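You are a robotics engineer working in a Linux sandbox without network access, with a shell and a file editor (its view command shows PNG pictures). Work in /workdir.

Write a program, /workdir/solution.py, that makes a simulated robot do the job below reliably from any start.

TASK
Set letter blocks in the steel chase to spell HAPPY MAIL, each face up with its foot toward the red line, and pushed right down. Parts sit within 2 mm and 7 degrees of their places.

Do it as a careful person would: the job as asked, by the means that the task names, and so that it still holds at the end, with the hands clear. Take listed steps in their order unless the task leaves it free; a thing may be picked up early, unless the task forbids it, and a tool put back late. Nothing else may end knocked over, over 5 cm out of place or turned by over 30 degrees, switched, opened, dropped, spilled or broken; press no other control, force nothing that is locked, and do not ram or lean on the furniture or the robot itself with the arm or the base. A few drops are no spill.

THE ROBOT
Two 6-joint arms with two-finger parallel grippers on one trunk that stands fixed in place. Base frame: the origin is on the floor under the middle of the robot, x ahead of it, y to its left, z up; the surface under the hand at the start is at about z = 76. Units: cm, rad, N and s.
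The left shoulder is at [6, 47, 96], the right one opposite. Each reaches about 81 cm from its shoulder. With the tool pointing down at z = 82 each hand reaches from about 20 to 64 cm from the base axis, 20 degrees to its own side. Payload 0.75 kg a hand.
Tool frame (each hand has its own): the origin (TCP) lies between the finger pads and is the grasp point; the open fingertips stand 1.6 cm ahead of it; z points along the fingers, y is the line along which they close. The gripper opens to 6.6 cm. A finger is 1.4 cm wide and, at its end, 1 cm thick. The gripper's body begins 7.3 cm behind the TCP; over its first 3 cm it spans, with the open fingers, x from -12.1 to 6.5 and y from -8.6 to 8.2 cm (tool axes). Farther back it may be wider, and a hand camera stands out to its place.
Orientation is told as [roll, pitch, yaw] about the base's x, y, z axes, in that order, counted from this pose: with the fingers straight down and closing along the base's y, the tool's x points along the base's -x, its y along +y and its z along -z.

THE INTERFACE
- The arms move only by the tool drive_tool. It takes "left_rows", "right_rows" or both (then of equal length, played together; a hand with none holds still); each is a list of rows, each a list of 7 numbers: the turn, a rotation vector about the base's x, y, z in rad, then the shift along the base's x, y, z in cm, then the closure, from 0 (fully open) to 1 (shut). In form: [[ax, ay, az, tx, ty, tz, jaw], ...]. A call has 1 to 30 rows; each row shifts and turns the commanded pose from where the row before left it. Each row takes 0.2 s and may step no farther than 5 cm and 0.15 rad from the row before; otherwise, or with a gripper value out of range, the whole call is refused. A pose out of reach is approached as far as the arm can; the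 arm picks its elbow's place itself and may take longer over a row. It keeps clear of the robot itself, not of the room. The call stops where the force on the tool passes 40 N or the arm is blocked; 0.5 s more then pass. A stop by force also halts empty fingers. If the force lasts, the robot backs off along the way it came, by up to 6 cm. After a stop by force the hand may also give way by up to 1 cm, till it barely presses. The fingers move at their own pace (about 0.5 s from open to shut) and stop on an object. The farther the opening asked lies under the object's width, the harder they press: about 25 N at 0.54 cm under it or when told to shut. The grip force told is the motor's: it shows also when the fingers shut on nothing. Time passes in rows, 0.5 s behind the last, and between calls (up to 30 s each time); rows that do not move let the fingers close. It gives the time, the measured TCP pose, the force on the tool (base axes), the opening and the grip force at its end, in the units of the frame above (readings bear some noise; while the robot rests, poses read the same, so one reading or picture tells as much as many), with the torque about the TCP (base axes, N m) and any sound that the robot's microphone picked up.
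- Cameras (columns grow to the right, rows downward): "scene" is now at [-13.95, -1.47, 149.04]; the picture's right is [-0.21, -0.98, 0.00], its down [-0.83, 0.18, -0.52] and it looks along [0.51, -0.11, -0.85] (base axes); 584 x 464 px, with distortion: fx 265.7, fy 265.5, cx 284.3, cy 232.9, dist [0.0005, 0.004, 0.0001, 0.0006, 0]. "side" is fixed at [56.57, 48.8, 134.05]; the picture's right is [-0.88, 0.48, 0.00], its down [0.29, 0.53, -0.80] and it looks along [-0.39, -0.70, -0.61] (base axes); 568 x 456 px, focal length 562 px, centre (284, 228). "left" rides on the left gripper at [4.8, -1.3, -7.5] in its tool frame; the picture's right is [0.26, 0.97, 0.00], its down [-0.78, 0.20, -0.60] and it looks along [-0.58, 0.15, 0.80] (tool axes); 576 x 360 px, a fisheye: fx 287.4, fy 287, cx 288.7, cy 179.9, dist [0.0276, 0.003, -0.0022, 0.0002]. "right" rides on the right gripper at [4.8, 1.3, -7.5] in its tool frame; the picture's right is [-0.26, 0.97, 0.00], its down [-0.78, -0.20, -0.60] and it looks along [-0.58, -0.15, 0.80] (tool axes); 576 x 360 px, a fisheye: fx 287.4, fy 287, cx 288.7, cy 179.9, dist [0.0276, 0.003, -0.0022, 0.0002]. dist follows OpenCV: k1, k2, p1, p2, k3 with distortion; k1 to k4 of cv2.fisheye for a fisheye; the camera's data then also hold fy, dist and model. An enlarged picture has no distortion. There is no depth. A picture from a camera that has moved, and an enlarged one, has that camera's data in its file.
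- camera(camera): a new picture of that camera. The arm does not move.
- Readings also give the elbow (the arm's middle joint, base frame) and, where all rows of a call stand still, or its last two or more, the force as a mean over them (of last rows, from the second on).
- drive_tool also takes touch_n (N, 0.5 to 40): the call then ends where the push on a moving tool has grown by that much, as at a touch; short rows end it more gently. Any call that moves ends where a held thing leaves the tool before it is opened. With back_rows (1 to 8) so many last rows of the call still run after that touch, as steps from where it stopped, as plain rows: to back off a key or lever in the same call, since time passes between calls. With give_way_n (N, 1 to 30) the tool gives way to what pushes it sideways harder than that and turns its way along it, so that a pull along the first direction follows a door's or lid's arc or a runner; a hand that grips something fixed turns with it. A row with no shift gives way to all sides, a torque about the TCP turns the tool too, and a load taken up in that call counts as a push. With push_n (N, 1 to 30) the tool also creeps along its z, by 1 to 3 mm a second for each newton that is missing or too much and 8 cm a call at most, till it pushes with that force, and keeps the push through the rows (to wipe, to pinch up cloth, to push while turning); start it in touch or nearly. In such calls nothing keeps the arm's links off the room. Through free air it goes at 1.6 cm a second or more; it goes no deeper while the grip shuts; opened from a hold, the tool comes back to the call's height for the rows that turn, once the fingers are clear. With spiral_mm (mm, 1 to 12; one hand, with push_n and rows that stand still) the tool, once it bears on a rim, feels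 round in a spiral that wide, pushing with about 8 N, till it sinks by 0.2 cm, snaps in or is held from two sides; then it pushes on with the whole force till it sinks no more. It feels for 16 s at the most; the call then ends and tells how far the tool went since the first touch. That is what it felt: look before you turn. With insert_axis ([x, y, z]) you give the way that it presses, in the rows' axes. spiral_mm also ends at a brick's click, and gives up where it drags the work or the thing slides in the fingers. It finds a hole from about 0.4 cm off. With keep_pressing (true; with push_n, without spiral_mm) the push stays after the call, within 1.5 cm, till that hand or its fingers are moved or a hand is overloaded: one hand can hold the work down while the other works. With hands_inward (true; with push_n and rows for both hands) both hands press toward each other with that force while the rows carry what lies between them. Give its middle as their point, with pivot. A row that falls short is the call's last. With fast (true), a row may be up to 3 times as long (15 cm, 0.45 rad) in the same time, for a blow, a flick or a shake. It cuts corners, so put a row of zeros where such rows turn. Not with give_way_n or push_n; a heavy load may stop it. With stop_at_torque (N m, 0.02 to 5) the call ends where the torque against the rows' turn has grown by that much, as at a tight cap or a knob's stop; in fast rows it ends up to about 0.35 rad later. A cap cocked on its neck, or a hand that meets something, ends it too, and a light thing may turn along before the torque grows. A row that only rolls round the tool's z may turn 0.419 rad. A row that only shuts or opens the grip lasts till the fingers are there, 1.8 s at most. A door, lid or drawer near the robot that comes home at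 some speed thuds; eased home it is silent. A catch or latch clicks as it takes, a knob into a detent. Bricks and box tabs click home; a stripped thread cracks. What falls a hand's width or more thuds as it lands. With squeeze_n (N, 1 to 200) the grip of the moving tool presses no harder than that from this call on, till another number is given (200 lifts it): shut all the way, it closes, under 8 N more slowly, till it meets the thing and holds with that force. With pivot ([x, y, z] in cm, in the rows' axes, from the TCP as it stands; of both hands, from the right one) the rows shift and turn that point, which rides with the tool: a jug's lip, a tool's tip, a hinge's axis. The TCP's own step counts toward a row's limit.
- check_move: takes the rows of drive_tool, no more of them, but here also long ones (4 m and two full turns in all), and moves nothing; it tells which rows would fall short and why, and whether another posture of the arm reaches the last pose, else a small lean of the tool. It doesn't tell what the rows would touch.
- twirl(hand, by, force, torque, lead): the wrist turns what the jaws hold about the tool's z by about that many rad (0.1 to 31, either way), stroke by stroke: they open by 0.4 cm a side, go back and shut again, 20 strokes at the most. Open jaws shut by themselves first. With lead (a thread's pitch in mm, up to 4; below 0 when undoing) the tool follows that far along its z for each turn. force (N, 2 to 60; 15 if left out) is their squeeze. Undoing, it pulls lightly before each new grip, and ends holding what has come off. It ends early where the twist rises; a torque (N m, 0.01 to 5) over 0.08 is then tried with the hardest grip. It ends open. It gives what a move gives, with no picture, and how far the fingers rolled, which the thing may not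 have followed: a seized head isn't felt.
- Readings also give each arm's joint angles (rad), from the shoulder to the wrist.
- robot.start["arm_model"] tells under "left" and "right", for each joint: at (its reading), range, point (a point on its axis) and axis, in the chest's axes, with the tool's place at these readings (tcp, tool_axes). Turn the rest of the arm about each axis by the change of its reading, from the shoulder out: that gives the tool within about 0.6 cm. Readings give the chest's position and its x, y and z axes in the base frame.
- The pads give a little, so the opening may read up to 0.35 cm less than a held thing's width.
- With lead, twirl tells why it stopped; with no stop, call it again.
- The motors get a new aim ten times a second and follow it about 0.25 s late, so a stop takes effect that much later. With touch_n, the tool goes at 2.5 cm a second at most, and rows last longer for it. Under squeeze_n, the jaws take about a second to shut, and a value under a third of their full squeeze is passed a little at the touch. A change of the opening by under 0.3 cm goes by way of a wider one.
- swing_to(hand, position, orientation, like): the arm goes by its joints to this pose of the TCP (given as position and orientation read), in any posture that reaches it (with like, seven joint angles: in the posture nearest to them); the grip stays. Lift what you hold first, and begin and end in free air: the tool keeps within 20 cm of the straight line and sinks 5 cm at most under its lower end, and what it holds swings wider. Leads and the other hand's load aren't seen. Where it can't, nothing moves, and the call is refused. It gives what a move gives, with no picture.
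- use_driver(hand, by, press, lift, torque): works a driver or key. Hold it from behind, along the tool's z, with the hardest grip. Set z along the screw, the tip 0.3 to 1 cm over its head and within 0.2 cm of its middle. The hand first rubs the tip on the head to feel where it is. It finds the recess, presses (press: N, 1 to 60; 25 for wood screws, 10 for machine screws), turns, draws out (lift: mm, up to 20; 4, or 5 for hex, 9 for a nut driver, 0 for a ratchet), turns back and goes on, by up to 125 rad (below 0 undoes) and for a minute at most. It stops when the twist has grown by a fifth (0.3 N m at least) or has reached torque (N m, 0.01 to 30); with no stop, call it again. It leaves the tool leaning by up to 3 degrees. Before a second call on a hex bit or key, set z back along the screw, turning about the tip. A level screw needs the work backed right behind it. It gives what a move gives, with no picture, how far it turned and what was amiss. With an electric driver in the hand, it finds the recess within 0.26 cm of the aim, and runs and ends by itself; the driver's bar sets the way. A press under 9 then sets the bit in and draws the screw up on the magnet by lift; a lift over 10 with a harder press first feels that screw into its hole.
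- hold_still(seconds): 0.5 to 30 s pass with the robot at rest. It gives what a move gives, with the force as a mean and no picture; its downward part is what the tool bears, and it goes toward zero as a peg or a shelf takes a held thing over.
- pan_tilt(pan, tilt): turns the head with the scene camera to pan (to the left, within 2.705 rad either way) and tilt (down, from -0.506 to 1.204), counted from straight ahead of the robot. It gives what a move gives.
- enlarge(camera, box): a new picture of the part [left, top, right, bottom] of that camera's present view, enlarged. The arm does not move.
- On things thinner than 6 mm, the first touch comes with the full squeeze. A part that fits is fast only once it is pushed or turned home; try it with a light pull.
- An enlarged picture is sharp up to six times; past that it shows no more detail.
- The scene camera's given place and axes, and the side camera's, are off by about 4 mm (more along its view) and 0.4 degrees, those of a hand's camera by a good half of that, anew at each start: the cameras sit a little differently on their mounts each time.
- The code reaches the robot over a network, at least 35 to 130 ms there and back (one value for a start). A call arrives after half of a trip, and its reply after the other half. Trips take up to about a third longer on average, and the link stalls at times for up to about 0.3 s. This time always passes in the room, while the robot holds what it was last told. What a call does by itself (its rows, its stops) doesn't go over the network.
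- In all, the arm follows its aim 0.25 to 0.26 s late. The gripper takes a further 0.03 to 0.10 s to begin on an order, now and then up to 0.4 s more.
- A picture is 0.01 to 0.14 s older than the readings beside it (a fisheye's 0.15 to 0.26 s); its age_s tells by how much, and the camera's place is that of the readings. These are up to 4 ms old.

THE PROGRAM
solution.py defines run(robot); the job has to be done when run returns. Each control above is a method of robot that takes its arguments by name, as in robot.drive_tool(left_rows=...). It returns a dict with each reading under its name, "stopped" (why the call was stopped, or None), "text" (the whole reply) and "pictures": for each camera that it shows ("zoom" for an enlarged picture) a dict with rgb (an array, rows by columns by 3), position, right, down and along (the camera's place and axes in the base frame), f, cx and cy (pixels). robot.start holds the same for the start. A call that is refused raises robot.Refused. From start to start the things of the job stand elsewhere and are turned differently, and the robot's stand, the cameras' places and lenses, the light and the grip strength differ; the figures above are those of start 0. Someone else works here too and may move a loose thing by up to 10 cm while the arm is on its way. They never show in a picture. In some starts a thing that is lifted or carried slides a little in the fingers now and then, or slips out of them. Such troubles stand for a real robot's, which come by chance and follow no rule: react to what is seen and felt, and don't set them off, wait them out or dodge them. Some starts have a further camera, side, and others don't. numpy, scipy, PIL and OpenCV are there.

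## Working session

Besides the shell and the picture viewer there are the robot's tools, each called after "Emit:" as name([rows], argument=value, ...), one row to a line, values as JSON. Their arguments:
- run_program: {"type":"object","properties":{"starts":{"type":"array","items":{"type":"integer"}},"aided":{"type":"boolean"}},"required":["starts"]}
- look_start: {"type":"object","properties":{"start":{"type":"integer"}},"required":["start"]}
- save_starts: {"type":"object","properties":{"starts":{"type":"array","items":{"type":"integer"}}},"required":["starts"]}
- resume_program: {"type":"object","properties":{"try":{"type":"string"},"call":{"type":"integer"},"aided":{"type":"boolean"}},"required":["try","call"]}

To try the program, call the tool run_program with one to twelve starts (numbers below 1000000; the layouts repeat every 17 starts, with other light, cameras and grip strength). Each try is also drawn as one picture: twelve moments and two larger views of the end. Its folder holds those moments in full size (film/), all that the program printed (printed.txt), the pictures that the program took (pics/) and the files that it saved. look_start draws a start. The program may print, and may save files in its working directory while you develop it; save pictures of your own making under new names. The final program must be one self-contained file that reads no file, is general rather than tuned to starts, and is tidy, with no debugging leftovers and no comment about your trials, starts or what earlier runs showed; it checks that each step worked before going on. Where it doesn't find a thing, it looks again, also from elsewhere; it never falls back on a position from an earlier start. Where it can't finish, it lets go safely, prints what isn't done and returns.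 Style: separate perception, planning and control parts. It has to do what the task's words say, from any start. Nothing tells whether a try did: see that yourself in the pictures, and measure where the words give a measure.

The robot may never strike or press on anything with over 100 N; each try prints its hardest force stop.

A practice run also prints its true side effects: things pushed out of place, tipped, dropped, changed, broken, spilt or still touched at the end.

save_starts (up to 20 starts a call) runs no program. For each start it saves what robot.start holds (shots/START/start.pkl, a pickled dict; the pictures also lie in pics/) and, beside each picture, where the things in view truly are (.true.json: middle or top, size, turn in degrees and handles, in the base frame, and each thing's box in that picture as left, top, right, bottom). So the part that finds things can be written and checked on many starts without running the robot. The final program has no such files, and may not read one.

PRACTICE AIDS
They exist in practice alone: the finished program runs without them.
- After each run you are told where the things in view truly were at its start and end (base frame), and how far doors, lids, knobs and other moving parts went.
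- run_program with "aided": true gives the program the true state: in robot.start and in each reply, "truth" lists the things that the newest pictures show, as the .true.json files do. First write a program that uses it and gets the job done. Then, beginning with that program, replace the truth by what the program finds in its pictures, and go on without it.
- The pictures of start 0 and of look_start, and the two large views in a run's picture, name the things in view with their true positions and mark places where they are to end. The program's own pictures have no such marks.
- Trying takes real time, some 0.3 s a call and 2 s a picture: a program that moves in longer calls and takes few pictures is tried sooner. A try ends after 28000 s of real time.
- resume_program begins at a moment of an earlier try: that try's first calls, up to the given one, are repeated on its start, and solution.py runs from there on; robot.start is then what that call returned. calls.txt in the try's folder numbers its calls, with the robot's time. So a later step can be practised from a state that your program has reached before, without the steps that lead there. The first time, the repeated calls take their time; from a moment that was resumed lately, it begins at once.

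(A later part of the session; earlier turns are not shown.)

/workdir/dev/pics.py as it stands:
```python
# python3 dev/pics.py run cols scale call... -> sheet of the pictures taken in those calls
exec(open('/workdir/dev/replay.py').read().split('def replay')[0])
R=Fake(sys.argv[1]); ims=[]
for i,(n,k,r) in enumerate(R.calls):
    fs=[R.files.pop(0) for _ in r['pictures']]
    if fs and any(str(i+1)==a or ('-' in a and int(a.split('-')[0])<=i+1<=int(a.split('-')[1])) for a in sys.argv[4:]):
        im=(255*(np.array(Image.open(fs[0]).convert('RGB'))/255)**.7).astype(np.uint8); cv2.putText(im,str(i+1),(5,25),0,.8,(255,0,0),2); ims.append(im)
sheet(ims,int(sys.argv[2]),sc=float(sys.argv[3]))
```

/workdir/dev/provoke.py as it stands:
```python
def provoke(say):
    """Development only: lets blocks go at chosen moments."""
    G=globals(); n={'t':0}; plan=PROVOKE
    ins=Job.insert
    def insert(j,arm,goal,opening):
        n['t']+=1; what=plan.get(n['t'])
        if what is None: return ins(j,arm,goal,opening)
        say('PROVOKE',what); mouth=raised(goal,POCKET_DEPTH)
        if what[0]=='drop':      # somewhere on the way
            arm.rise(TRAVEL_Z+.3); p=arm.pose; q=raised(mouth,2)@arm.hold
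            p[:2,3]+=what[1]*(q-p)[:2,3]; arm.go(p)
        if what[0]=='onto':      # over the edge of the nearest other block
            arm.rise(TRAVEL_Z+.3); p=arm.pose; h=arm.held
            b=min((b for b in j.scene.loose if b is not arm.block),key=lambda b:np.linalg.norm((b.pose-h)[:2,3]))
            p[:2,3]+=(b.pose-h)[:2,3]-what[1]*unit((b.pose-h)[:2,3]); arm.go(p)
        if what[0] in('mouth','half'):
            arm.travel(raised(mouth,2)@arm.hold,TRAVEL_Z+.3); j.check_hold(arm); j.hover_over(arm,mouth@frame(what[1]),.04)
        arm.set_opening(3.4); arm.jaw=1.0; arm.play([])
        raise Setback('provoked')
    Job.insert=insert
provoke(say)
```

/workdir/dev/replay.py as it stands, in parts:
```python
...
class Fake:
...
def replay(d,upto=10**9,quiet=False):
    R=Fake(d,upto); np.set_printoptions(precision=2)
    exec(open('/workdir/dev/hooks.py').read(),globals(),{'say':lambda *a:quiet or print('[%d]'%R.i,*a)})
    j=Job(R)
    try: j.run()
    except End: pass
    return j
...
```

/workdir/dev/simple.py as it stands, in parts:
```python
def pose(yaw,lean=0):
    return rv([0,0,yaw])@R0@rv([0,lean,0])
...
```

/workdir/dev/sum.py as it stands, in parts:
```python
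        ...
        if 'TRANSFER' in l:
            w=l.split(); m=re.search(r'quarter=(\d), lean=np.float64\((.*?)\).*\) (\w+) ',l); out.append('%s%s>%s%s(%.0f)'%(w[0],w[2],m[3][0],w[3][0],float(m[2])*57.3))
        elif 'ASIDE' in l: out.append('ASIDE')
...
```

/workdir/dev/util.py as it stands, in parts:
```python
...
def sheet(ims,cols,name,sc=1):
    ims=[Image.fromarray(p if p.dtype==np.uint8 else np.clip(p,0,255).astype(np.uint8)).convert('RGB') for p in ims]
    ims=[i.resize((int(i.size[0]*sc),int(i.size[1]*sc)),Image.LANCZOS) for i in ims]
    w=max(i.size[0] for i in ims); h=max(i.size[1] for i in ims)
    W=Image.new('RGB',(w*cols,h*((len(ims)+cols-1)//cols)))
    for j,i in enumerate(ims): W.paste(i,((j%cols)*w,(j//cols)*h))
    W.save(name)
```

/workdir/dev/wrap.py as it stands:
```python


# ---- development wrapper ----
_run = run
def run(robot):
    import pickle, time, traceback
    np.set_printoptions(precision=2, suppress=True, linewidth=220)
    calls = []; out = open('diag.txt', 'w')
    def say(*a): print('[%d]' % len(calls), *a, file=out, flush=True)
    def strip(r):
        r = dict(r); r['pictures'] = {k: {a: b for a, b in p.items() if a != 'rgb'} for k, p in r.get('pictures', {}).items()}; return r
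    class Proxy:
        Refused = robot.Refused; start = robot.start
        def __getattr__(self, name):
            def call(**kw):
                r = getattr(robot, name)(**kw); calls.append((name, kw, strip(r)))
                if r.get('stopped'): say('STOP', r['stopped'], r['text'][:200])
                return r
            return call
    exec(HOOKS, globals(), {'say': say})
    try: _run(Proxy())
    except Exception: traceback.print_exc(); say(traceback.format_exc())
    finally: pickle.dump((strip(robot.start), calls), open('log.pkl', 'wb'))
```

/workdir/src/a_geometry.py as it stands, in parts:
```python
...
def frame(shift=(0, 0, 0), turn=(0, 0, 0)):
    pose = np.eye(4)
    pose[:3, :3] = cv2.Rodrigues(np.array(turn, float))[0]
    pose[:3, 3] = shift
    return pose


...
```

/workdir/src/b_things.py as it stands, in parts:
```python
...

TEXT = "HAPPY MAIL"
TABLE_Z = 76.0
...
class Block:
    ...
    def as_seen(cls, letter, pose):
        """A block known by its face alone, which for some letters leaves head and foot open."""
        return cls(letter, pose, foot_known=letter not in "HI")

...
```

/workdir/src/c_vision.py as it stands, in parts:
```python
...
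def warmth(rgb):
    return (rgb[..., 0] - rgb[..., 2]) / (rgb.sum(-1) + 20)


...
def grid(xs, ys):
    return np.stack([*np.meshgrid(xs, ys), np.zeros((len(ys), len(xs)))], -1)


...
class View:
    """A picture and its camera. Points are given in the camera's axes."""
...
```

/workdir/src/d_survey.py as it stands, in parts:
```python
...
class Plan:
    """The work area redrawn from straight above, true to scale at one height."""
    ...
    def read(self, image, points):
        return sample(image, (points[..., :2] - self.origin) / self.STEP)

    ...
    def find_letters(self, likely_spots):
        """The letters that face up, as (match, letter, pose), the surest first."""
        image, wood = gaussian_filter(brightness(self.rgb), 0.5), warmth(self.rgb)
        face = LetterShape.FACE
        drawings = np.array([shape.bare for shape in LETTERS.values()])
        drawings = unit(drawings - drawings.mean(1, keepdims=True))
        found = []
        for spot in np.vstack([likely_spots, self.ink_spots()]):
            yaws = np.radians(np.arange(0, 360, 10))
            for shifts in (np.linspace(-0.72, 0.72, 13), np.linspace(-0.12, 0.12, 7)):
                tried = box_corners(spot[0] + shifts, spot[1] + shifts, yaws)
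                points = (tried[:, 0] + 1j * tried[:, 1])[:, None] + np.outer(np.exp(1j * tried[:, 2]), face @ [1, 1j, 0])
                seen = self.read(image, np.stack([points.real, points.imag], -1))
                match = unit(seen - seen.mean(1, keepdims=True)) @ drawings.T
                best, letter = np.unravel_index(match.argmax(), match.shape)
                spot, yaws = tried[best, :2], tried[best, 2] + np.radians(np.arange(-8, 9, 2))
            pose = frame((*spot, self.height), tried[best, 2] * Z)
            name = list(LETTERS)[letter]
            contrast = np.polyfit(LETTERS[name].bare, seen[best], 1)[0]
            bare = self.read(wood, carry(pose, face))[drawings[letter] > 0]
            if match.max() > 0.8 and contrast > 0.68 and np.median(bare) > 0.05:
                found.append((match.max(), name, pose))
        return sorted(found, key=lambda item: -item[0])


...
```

```bash
cd /workdir && grep -E "SURVEY|TRANSFER|PRINT|PROVOKE|ASIDE" runs/017_start0/diag.txt | sed 's/np.float64//; s/array//g' | cut -c1-150 | tail -n +24 | head -40; python3 dev/pics.py runs/017_start0 4 0.6 74 86 89-104 108 132 142 152-158; cat dev/track.py
```

```text
[811] TRANSFER P right Grip(quarter=2, lean=(-0.12217304763960307), depth=1.05, opening=3.0) 2 2.4 [38.96 -1.08 78.73]
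[839] TRANSFER Y right Grip(quarter=0, lean=(0.0), depth=1.05, opening=3.6) 4 1.1 [36.72 -7.44 78.73]
[847] PRINT Looking again: the fingers did not get down beside Y
[855] SURVEY chase [29.28 -9.7  77.43] placed {1: 'A', 2: 'P'} loose IMTYLAEORS
[855] TRANSFER Y right Grip(quarter=3, lean=(0.0), depth=1.05, opening=3.0) None 3.5 [36.72 -7.44 78.73]
[874] TRANSFER Y right Grip(quarter=0, lean=(0.0), depth=1.05, opening=3.0) 4 0.0 [27.38  1.32 79.76]
[882] PROVOKE ('mouth', (0, 0.45, 0))
[892] PRINT Looking again: provoked
[901] SURVEY chase [29.28 -9.7  77.43] placed {1: 'A', 2: 'P'} loose IMTALOERSY
[901] TRANSFER Y right Grip(quarter=0, lean=(0.0), depth=1.05, opening=3.0) 4 0.0 [28.8  -8.39 79.76]
[904] PRINT Looking again: Y is not where it was
[911] SURVEY chase [29.28 -9.7  77.43] placed {1: 'A', 2: 'P'} loose IMTAOLERSY
[911] TRANSFER Y right Grip(quarter=0, lean=(0.0), depth=1.05, opening=3.0) 4 0.0 [28.8  -8.39 79.76]
[914] PRINT Looking again: Y is not where it was
[921] SURVEY chase [29.5  -9.7  77.43] placed {1: 'A', 2: 'P'} loose MTSAEROILY
[921] TRANSFER Y right Grip(quarter=0, lean=(0.0), depth=1.05, opening=3.0) 4 0.0 [28.98 -8.37 79.76]
[924] TRANSFER Y right Grip(quarter=1, lean=(0.16848613846404037), depth=1.05, opening=3.0) None 0.6 [29.02 -8.38 79.4 ]
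[932] ASIDE Y
[943] TRANSFER Y right Grip(quarter=1, lean=(0.0), depth=1.05, opening=3.0) None 3.5 [38.52 -6.11 78.73]
[964] TRANSFER Y right Grip(quarter=0, lean=(0.0), depth=1.05, opening=3.0) 4 0.0 [27.65  1.32 79.76]
[992] TRANSFER M right Grip(quarter=0, lean=(0.0), depth=1.05, opening=3.0) 6 0.0 [ 32.86 -36.57  78.33]
[1005] PROVOKE ('drop', 0.6)
[1009] PRINT Looking again: provoked
[1017] SURVEY chase [29.36 -9.7  77.43] placed {4: 'Y', 2: 'P', 1: 'A'} loose ITOLAESR
[1017] TRANSFER A right Grip(quarter=0, lean=(0.0), depth=1.05, opening=3.0) 7 0.0 [ 39.04 -17.72  78.73]
[1068] TRANSFER I right Grip(quarter=2, lean=(-0.3839724354387525), depth=1.05, opening=3.0) 8 3.1 [43.72  4.2  78.73]
[1082] PROVOKE ('mouth', (0.55, 0.1, 0))
[1093] PRINT Looking again: provoked
[1102] SURVEY chase [29.36 -9.7  77.43] placed {4: 'Y', 7: 'A', 1: 'A', 2: 'P'} loose TLOERSI
[1102] TRANSFER I right Grip(quarter=0, lean=(0.0), depth=1.05, opening=3.6) None 0.6 [ 29.4  -17.38  79.76]
[1109] ASIDE I
[1121] PRINT Looking again: I is not where it was
[1128] SURVEY chase [29.28 -9.7  77.43] placed {4: 'Y', 7: 'A', 1: 'A', 2: 'P'} loose OTLESRI
[1131] TRANSFER I right Grip(quarter=2, lean=(0.11664727433340982), depth=1.05, opening=3.0) None 0.6 [ 37.37 -18.56  78.15]
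[1135] PRINT Looking again: I is not where it was
[1143] SURVEY chase [29.28 -9.7  77.43] placed {4: 'Y', 7: 'A', 1: 'A', 2: 'P'} loose OTLESRI
[1146] PRINT Looking again: I is not where it was
[1153] SURVEY chase [29.5  -9.7  77.43] placed {1: 'A', 7: 'A', 4: 'Y', 2: 'P'} loose TORESLI
[1156] PRINT Looking again: I is not where it was
[1163] SURVEY chase [29.12 -9.7  77.43] placed {1: 'A', 4: 'Y', 7: 'A', 2: 'P'} loose TEOLRSI
import pickle,sys,numpy as np
s,c=pickle.load(open(sys.argv[1]+'/log.pkl','rb')); a,b=int(sys.argv[2]),int(sys.argv[3]); last={}
for i,(n,k,r) in enumerate(c):
    ch=[]
    cur={(t['name'],tuple(t['centre']),t.get('yaw'),t.get('tilt')) for t in r.get('truth',[]) if 'block' in t['name'] or 'chase' in t['name'] or 'tray' in t['name']}
    new=[x for x in cur if x not in last]; last.update(dict.fromkeys(cur))
    side='left' if 'left_rows' in k or k.get('hand')=='left' else 'right'
    if a<=i+1<=b and (new or len(sys.argv)>4): print(i+1,n,side[0],r.get(side+'_position'),r.get(side+'_opening'),[(x[0].replace('letter ','').replace(' block',''),)+x[1:] for x in new],r.get('stopped') or '', r.get('sound',''))
```

View /workdir/pics/a.png

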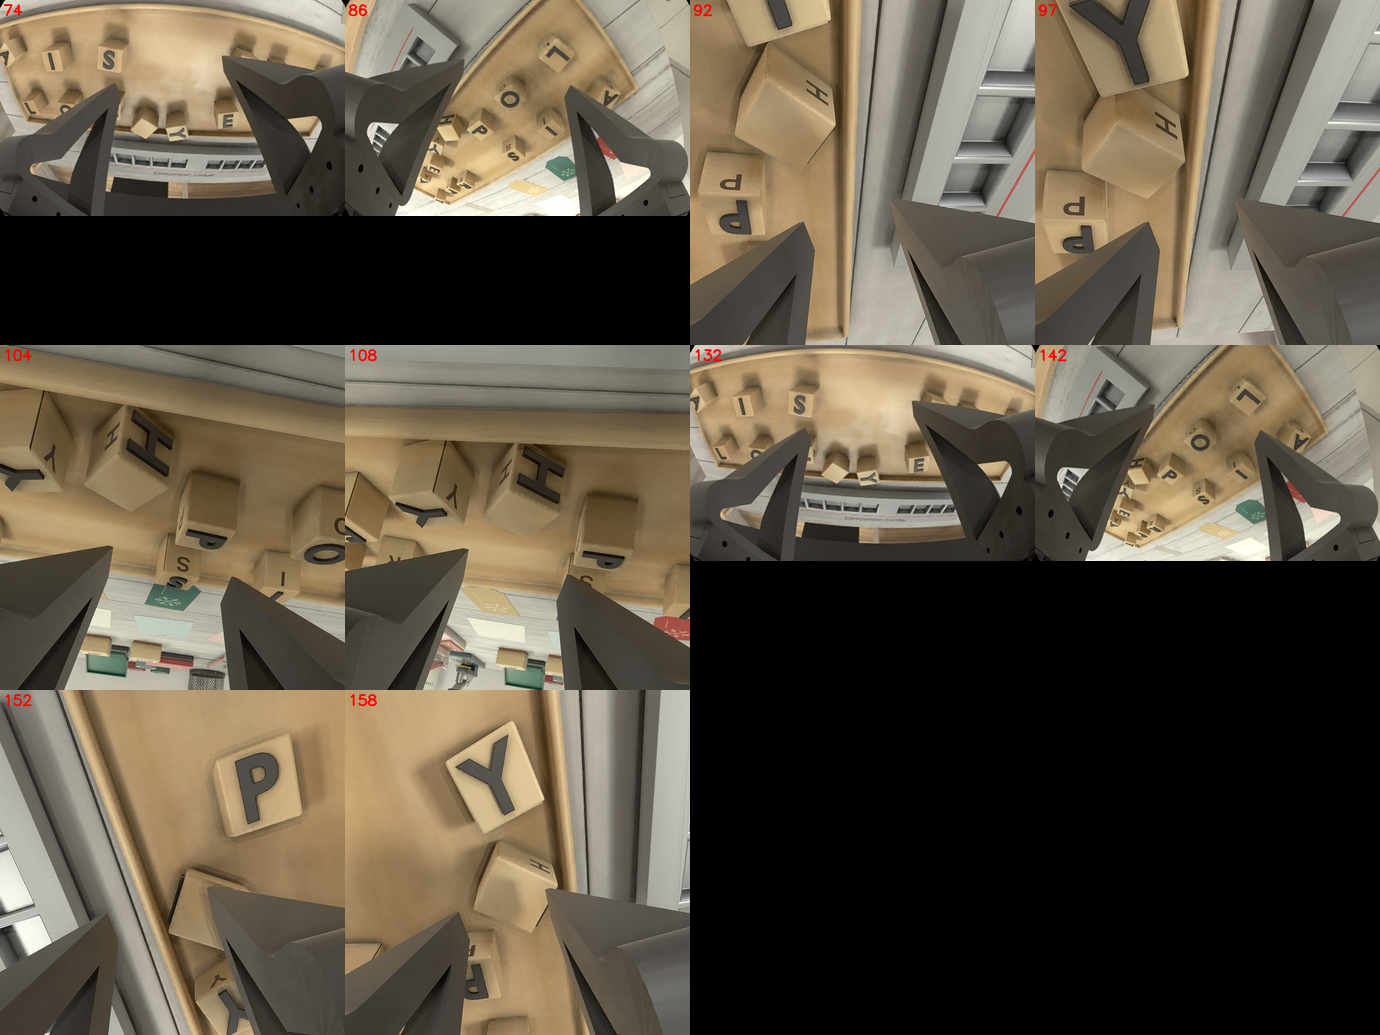

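```bash
cd /workdir && cat > dev/b1.py <<'EOF'
exec(open('/workdir/dev/replay.py').read().split('def replay')[0])
def surveys(d):
    R=Fake(d); out=[]; cur=[]
    for i,(n,k,r) in enumerate(R.calls):
        fs=[R.files.pop(0) for _ in r['pictures']]
        if n=='enlarge' and k['camera']=='scene':
            p=dict(r['pictures']['zoom']); p['rgb']=np.array(Image.open(fs[0]).convert('RGB')); cur.append((View(p),r.get('truth',[])))
            if len(cur)==3: out.append((i+1,[c[0] for c in cur],{(t['name'],tuple(t['centre'])):t for c in cur for t in c[1] if 'centre' in t})); cur=[]
    return out
if __name__=='__main__':
    S=surveys(sys.argv[1]); print([s[0] for s in S])
    sheet([np.rot90(Plan(S[int(a)][1],78.4).rgb[60:900,40:440][:,::-1],-1)[:,::-1] for a in sys.argv[2:]],1,sc=1.5)
    print([t for t in S[-1][2].values() if 'block' in t['name']][:2])
EOF
python3 dev/b1.py runs/017_start0 7 -1
```

```text
[11, 65, 123, 166, 811, 855, 901, 911, 921, 1017, 1102, 1128, 1143, 1153, 1163]
[{'name': 'letter h block', 'centre': [36.7, -3.3, 77.4], 'size': [2.0, 2.0, 2.3], 'yaw': -169.0, 'tilt': 90, 'foot_top_z': [76.4, 78.4]}, {'name': 'letter a block', 'centre': [29.8, -15.1, 77.7], 'size': [2.0, 2.0, 2.3], 'yaw': -90.0, 'tilt': 0, 'foot_top_z': [76.5, 78.9]}]
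```

View /workdir/pics/a.png

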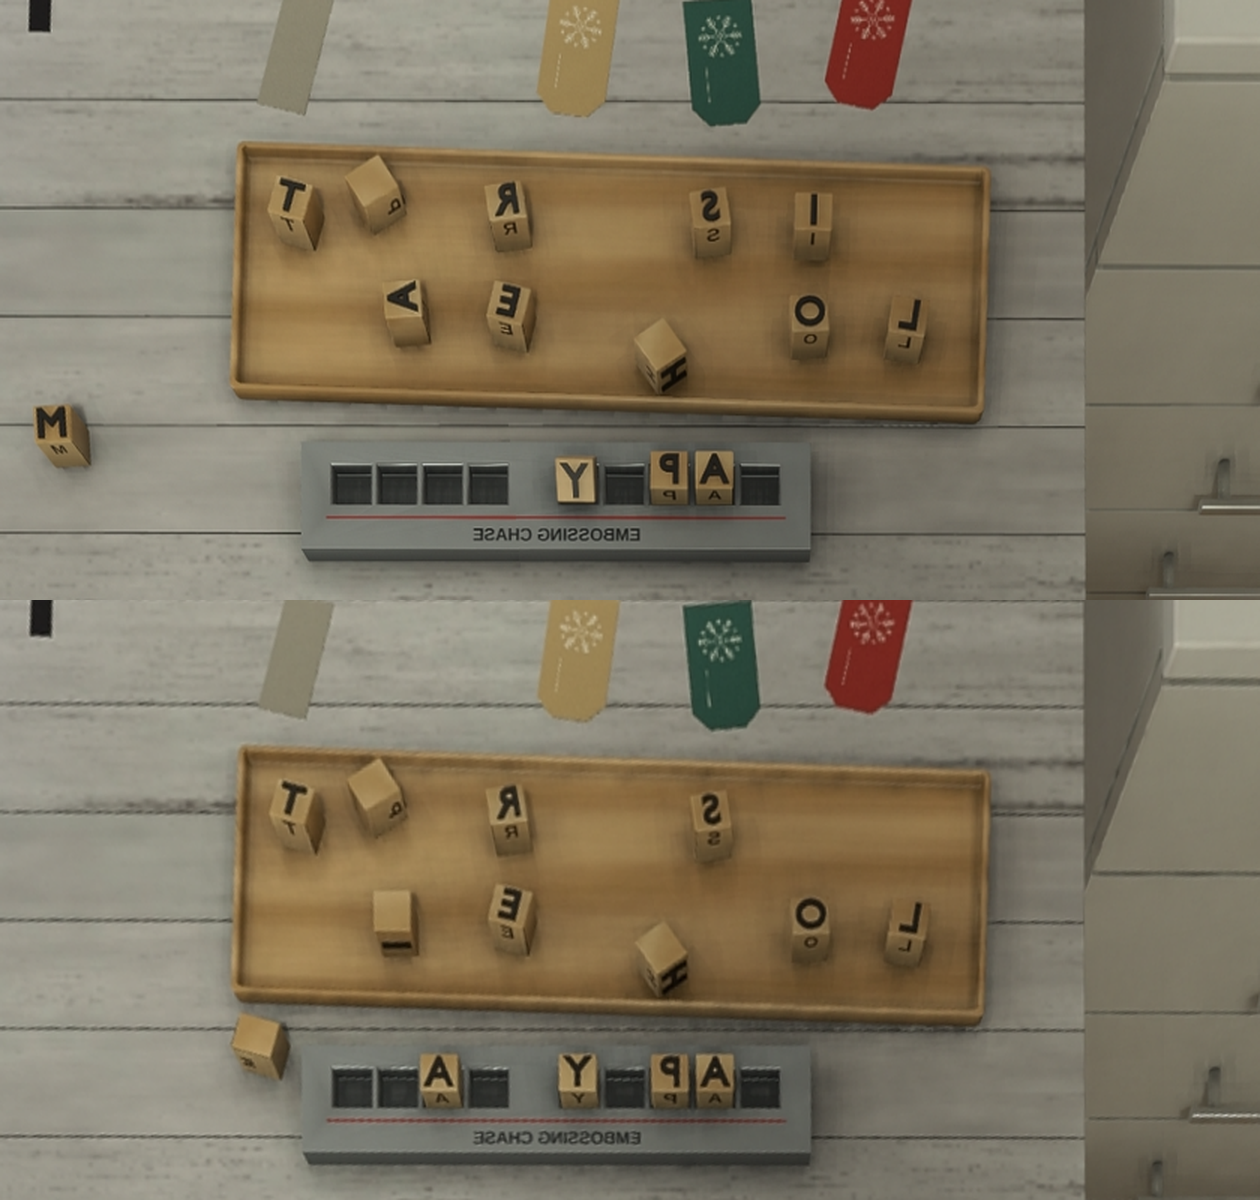

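```bash
cd /workdir && python3 - <<'EOF'
def sub(f,a,b):
    s=open(f).read(); assert s.count(a)==1,(f,a,s.count(a)); open(f,'w').write(s.replace(a,b))
D='src/d_survey.py'
sub(D,'''        return sorted(found, key=lambda item: -item[0])
''','''        return [Block.as_seen(name, pose) for _, name, pose in sorted(found, key=lambda item: -item[0])]

    def find_blanks(self):
        """Plain wooden squares of a block's size, as toppled blocks show them, the clearest first."""
        slope_y, slope_x = np.gradient(gaussian_filter(np.log(self.rgb + 10), (0.8, 0.8, 0)), axis=(0, 1))
        patch, yaws = grid(*[self.STEP * np.arange(-20, 21)] * 2), np.radians(np.arange(0, 90, 6))
        scores = np.zeros((len(yaws), *self.rgb.shape[:2]), np.float32)
        for (number, yaw), quarter in itertools.product(enumerate(yaws), range(4)):
            axes = frame(turn=(yaw + quarter * np.pi / 2) * Z)[:3, :2].astype(np.float32)
            out, along = np.moveaxis(patch @ axes, -1, 0)
            edge = np.exp(-((out - 1.03) / 0.1) ** 2) * (np.abs(along) < 0.8)
            inside = np.maximum(np.abs(out), np.abs(along)) < 0.75
            slope = np.minimum(np.linalg.norm(slope_x * axes[0, 0] + slope_y * axes[1, 0], axis=-1), 0.06)
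            side = cv2.filter2D(slope, -1, edge / edge.sum() - 1.5 * inside / inside.sum())
            scores[number] += np.sqrt(np.maximum(side, 0))
        best = scores.max(0) * (gaussian_filter(warmth(self.rgb), 0.4 / self.STEP) > 0.06)
        rows, columns = np.nonzero((best == cv2.dilate(best, np.ones((31, 31)))) & (best > 0.3))
        return [Block(BLANK, frame((*(self.origin + self.STEP * np.array([column, row])), self.height),
                                   yaws[scores[:, row, column].argmax()] * Z))
                for row, column in sorted(zip(rows, columns), key=lambda spot: -best[spot])]
''')
sub(D,'"""The letters that face up, as (match, letter, pose), the surest first."""','"""The blocks whose letters face up, the surest first."""')
sub('src/b_things.py','TEXT = "HAPPY MAIL"','TEXT, BLANK = "HAPPY MAIL", "a toppled block"')
EOF
cat > dev/b2.py <<'EOF'
exec(open('/workdir/dev/b1.py').read().split("if __name__")[0])
import inspect
src=open('/workdir/src/d_survey.py').read().replace("best > 0.3))","best > 0.2)); self.best=best"); exec(src)
for d in sys.argv[1:]:
  S=surveys(d)
  for i,V,T in S[::max(1,len(S)//4)]:
    t0=time.time(); P=Plan(V,78.4); B=P.find_blanks(); o=[]
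    for b in B[:6]:
        t=min((t for t in T.values() if 'block' in t['name']),key=lambda t:np.linalg.norm(np.array(t['centre'][:2])-b.pose[:2,3])); e=b.pose[:2,3]-t['centre'][:2]
        sc=P.read(P.best,b.pose[None,None,:2,3])[0,0]
        o.append('%.2f:'%sc+('%s%s(%.1f,%.1f)'%(t['name'][7],'*' if t.get('tilt',0)>45 else '',*e) if np.linalg.norm(e)<2 else '?(%.0f,%.0f)'%tuple(b.pose[:2,3])))
    print(d[-8:],i,'%.1fs'%(time.time()-t0),'lying',[t['name'][7] for t in T.values() if t.get('tilt',0)>45 and 'block' in t['name']],*o)
EOF
python3 dev/b2.py runs/017_start0
```

```text
7_start0 11 3.0s lying [] 0.65:?(59,7) 0.54:?(45,-25) 0.54:?(23,20) 0.52:p(0.3,1.7) 0.51:?(41,-1) 0.51:?(55,-9)
7_start0 166 2.9s lying ['h'] 0.77:h*(-0.1,-0.8) 0.58:?(22,20) 0.57:l(0.6,1.5) 0.55:e(1.8,-0.1) 0.55:?(54,-7) 0.54:?(45,-25)
7_start0 901 2.8s lying ['h', 'p'] 0.81:p*(0.0,-0.7) 0.74:h*(0.1,-0.8) 0.55:?(23,20) 0.52:t(-0.5,1.9) 0.52:?(55,-9) 0.51:?(42,21)
7_start0 1017 2.9s lying ['h', 'p', 'm'] 0.82:p*(0.0,-0.8) 0.81:m*(-0.1,-0.6) 0.74:h*(0.1,-0.8) 0.57:?(22,20) 0.52:?(42,21) 0.51:?(55,-7)
7_start0 1143 2.8s lying ['h', 'p', 'm', 'i'] 0.82:p*(0.0,-0.8) 0.82:i*(0.1,-0.6) 0.81:m*(-0.1,-0.6) 0.74:h*(0.1,-0.7) 0.57:?(22,20) 0.55:?(21,20)
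```

```bash
cd /workdir; ls; wc -l src/*; cat build.sh; ls keep dev runs
```

```text
__pycache__
build.sh
dev
keep
mont.py
pics
runs
shots
solution.py
src
start0
summ.py
  140 src/a_geometry.py
   97 src/b_things.py
  329 src/c_vision.py
  208 src/d_survey.py
  158 src/e_handeye.py
  219 src/f_planning.py
  170 src/g_control.py
  309 src/h_job.py
 1630 total
#!/bin/bash
cd /workdir
cat src/[a-z]_*.py > solution.py
if [ "$1" = dev ]; then
  python3 -c "print('HOOKS = ' + repr(open('dev/hooks.py').read() + (open('dev/provoke.py').read() if '$2' else '')))" >> solution.py
  [ -n "$2" ] && echo "PROVOKE = $(cat $2)" >> solution.py
  cat dev/wrap.py >> solution.py
fi
python3 -m py_compile solution.py && wc -l solution.py
dev:
ac.py
an1.py
an2.py
an3.py
an4.py
b1.py
b2.py
belief.py
bundle.py
c1.pkl
c1.py
c2.pkl
c2.py
c3.pkl
c3.py
c4.py
cam.py
chase14.pkl
chase14b.pkl
collect.py
e1.py
e2.py
fing.pkl
fing.py
fit0.py
fits.py
gl0.py
gl1.py
gl2.py
glyph.py
h1.pkl
h1.py
h2.py
h3.py
hooks.py
ink.npy
kin.py
lag2.py
lag3.py
lagfit.py
lib.py
p1.py
p2.py
pics.py
provoke.py
pv1.txt
replay.py
s1.py
s2.py
s3.py
s4.py
s5.py
simple.py
sum.py
t1.py
t2.py
t3.py
top14.pkl
track.py
util.py
vertex.py
wrap.py
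x1.py
x2.py
x3.py

keep:
src015
src016

runs:
002_start1
003_start0
004_start0
004_start1
005_start14
006_start22
006_start39
006_start5
007_start0
008_start0
009_start17
009_start19
009_start21
009_start22
009_start23
009_start25
010_start14
011_start14
012_start0
012_start14
012_start5
013_start14
013_start5
014_start103
014_start104
014_start105
014_start106
014_start108
014_start109
014_start110
014_start111
015_start107
015_start112
015_start113
015_start114
015_start115
015_start116
015_start117
015_start118
015_start119
015_start120
015_start125
015_start127
016_start134
016_start136
016_start137
016_start141
016_start144
016_start152
017_start0
017_start5
```

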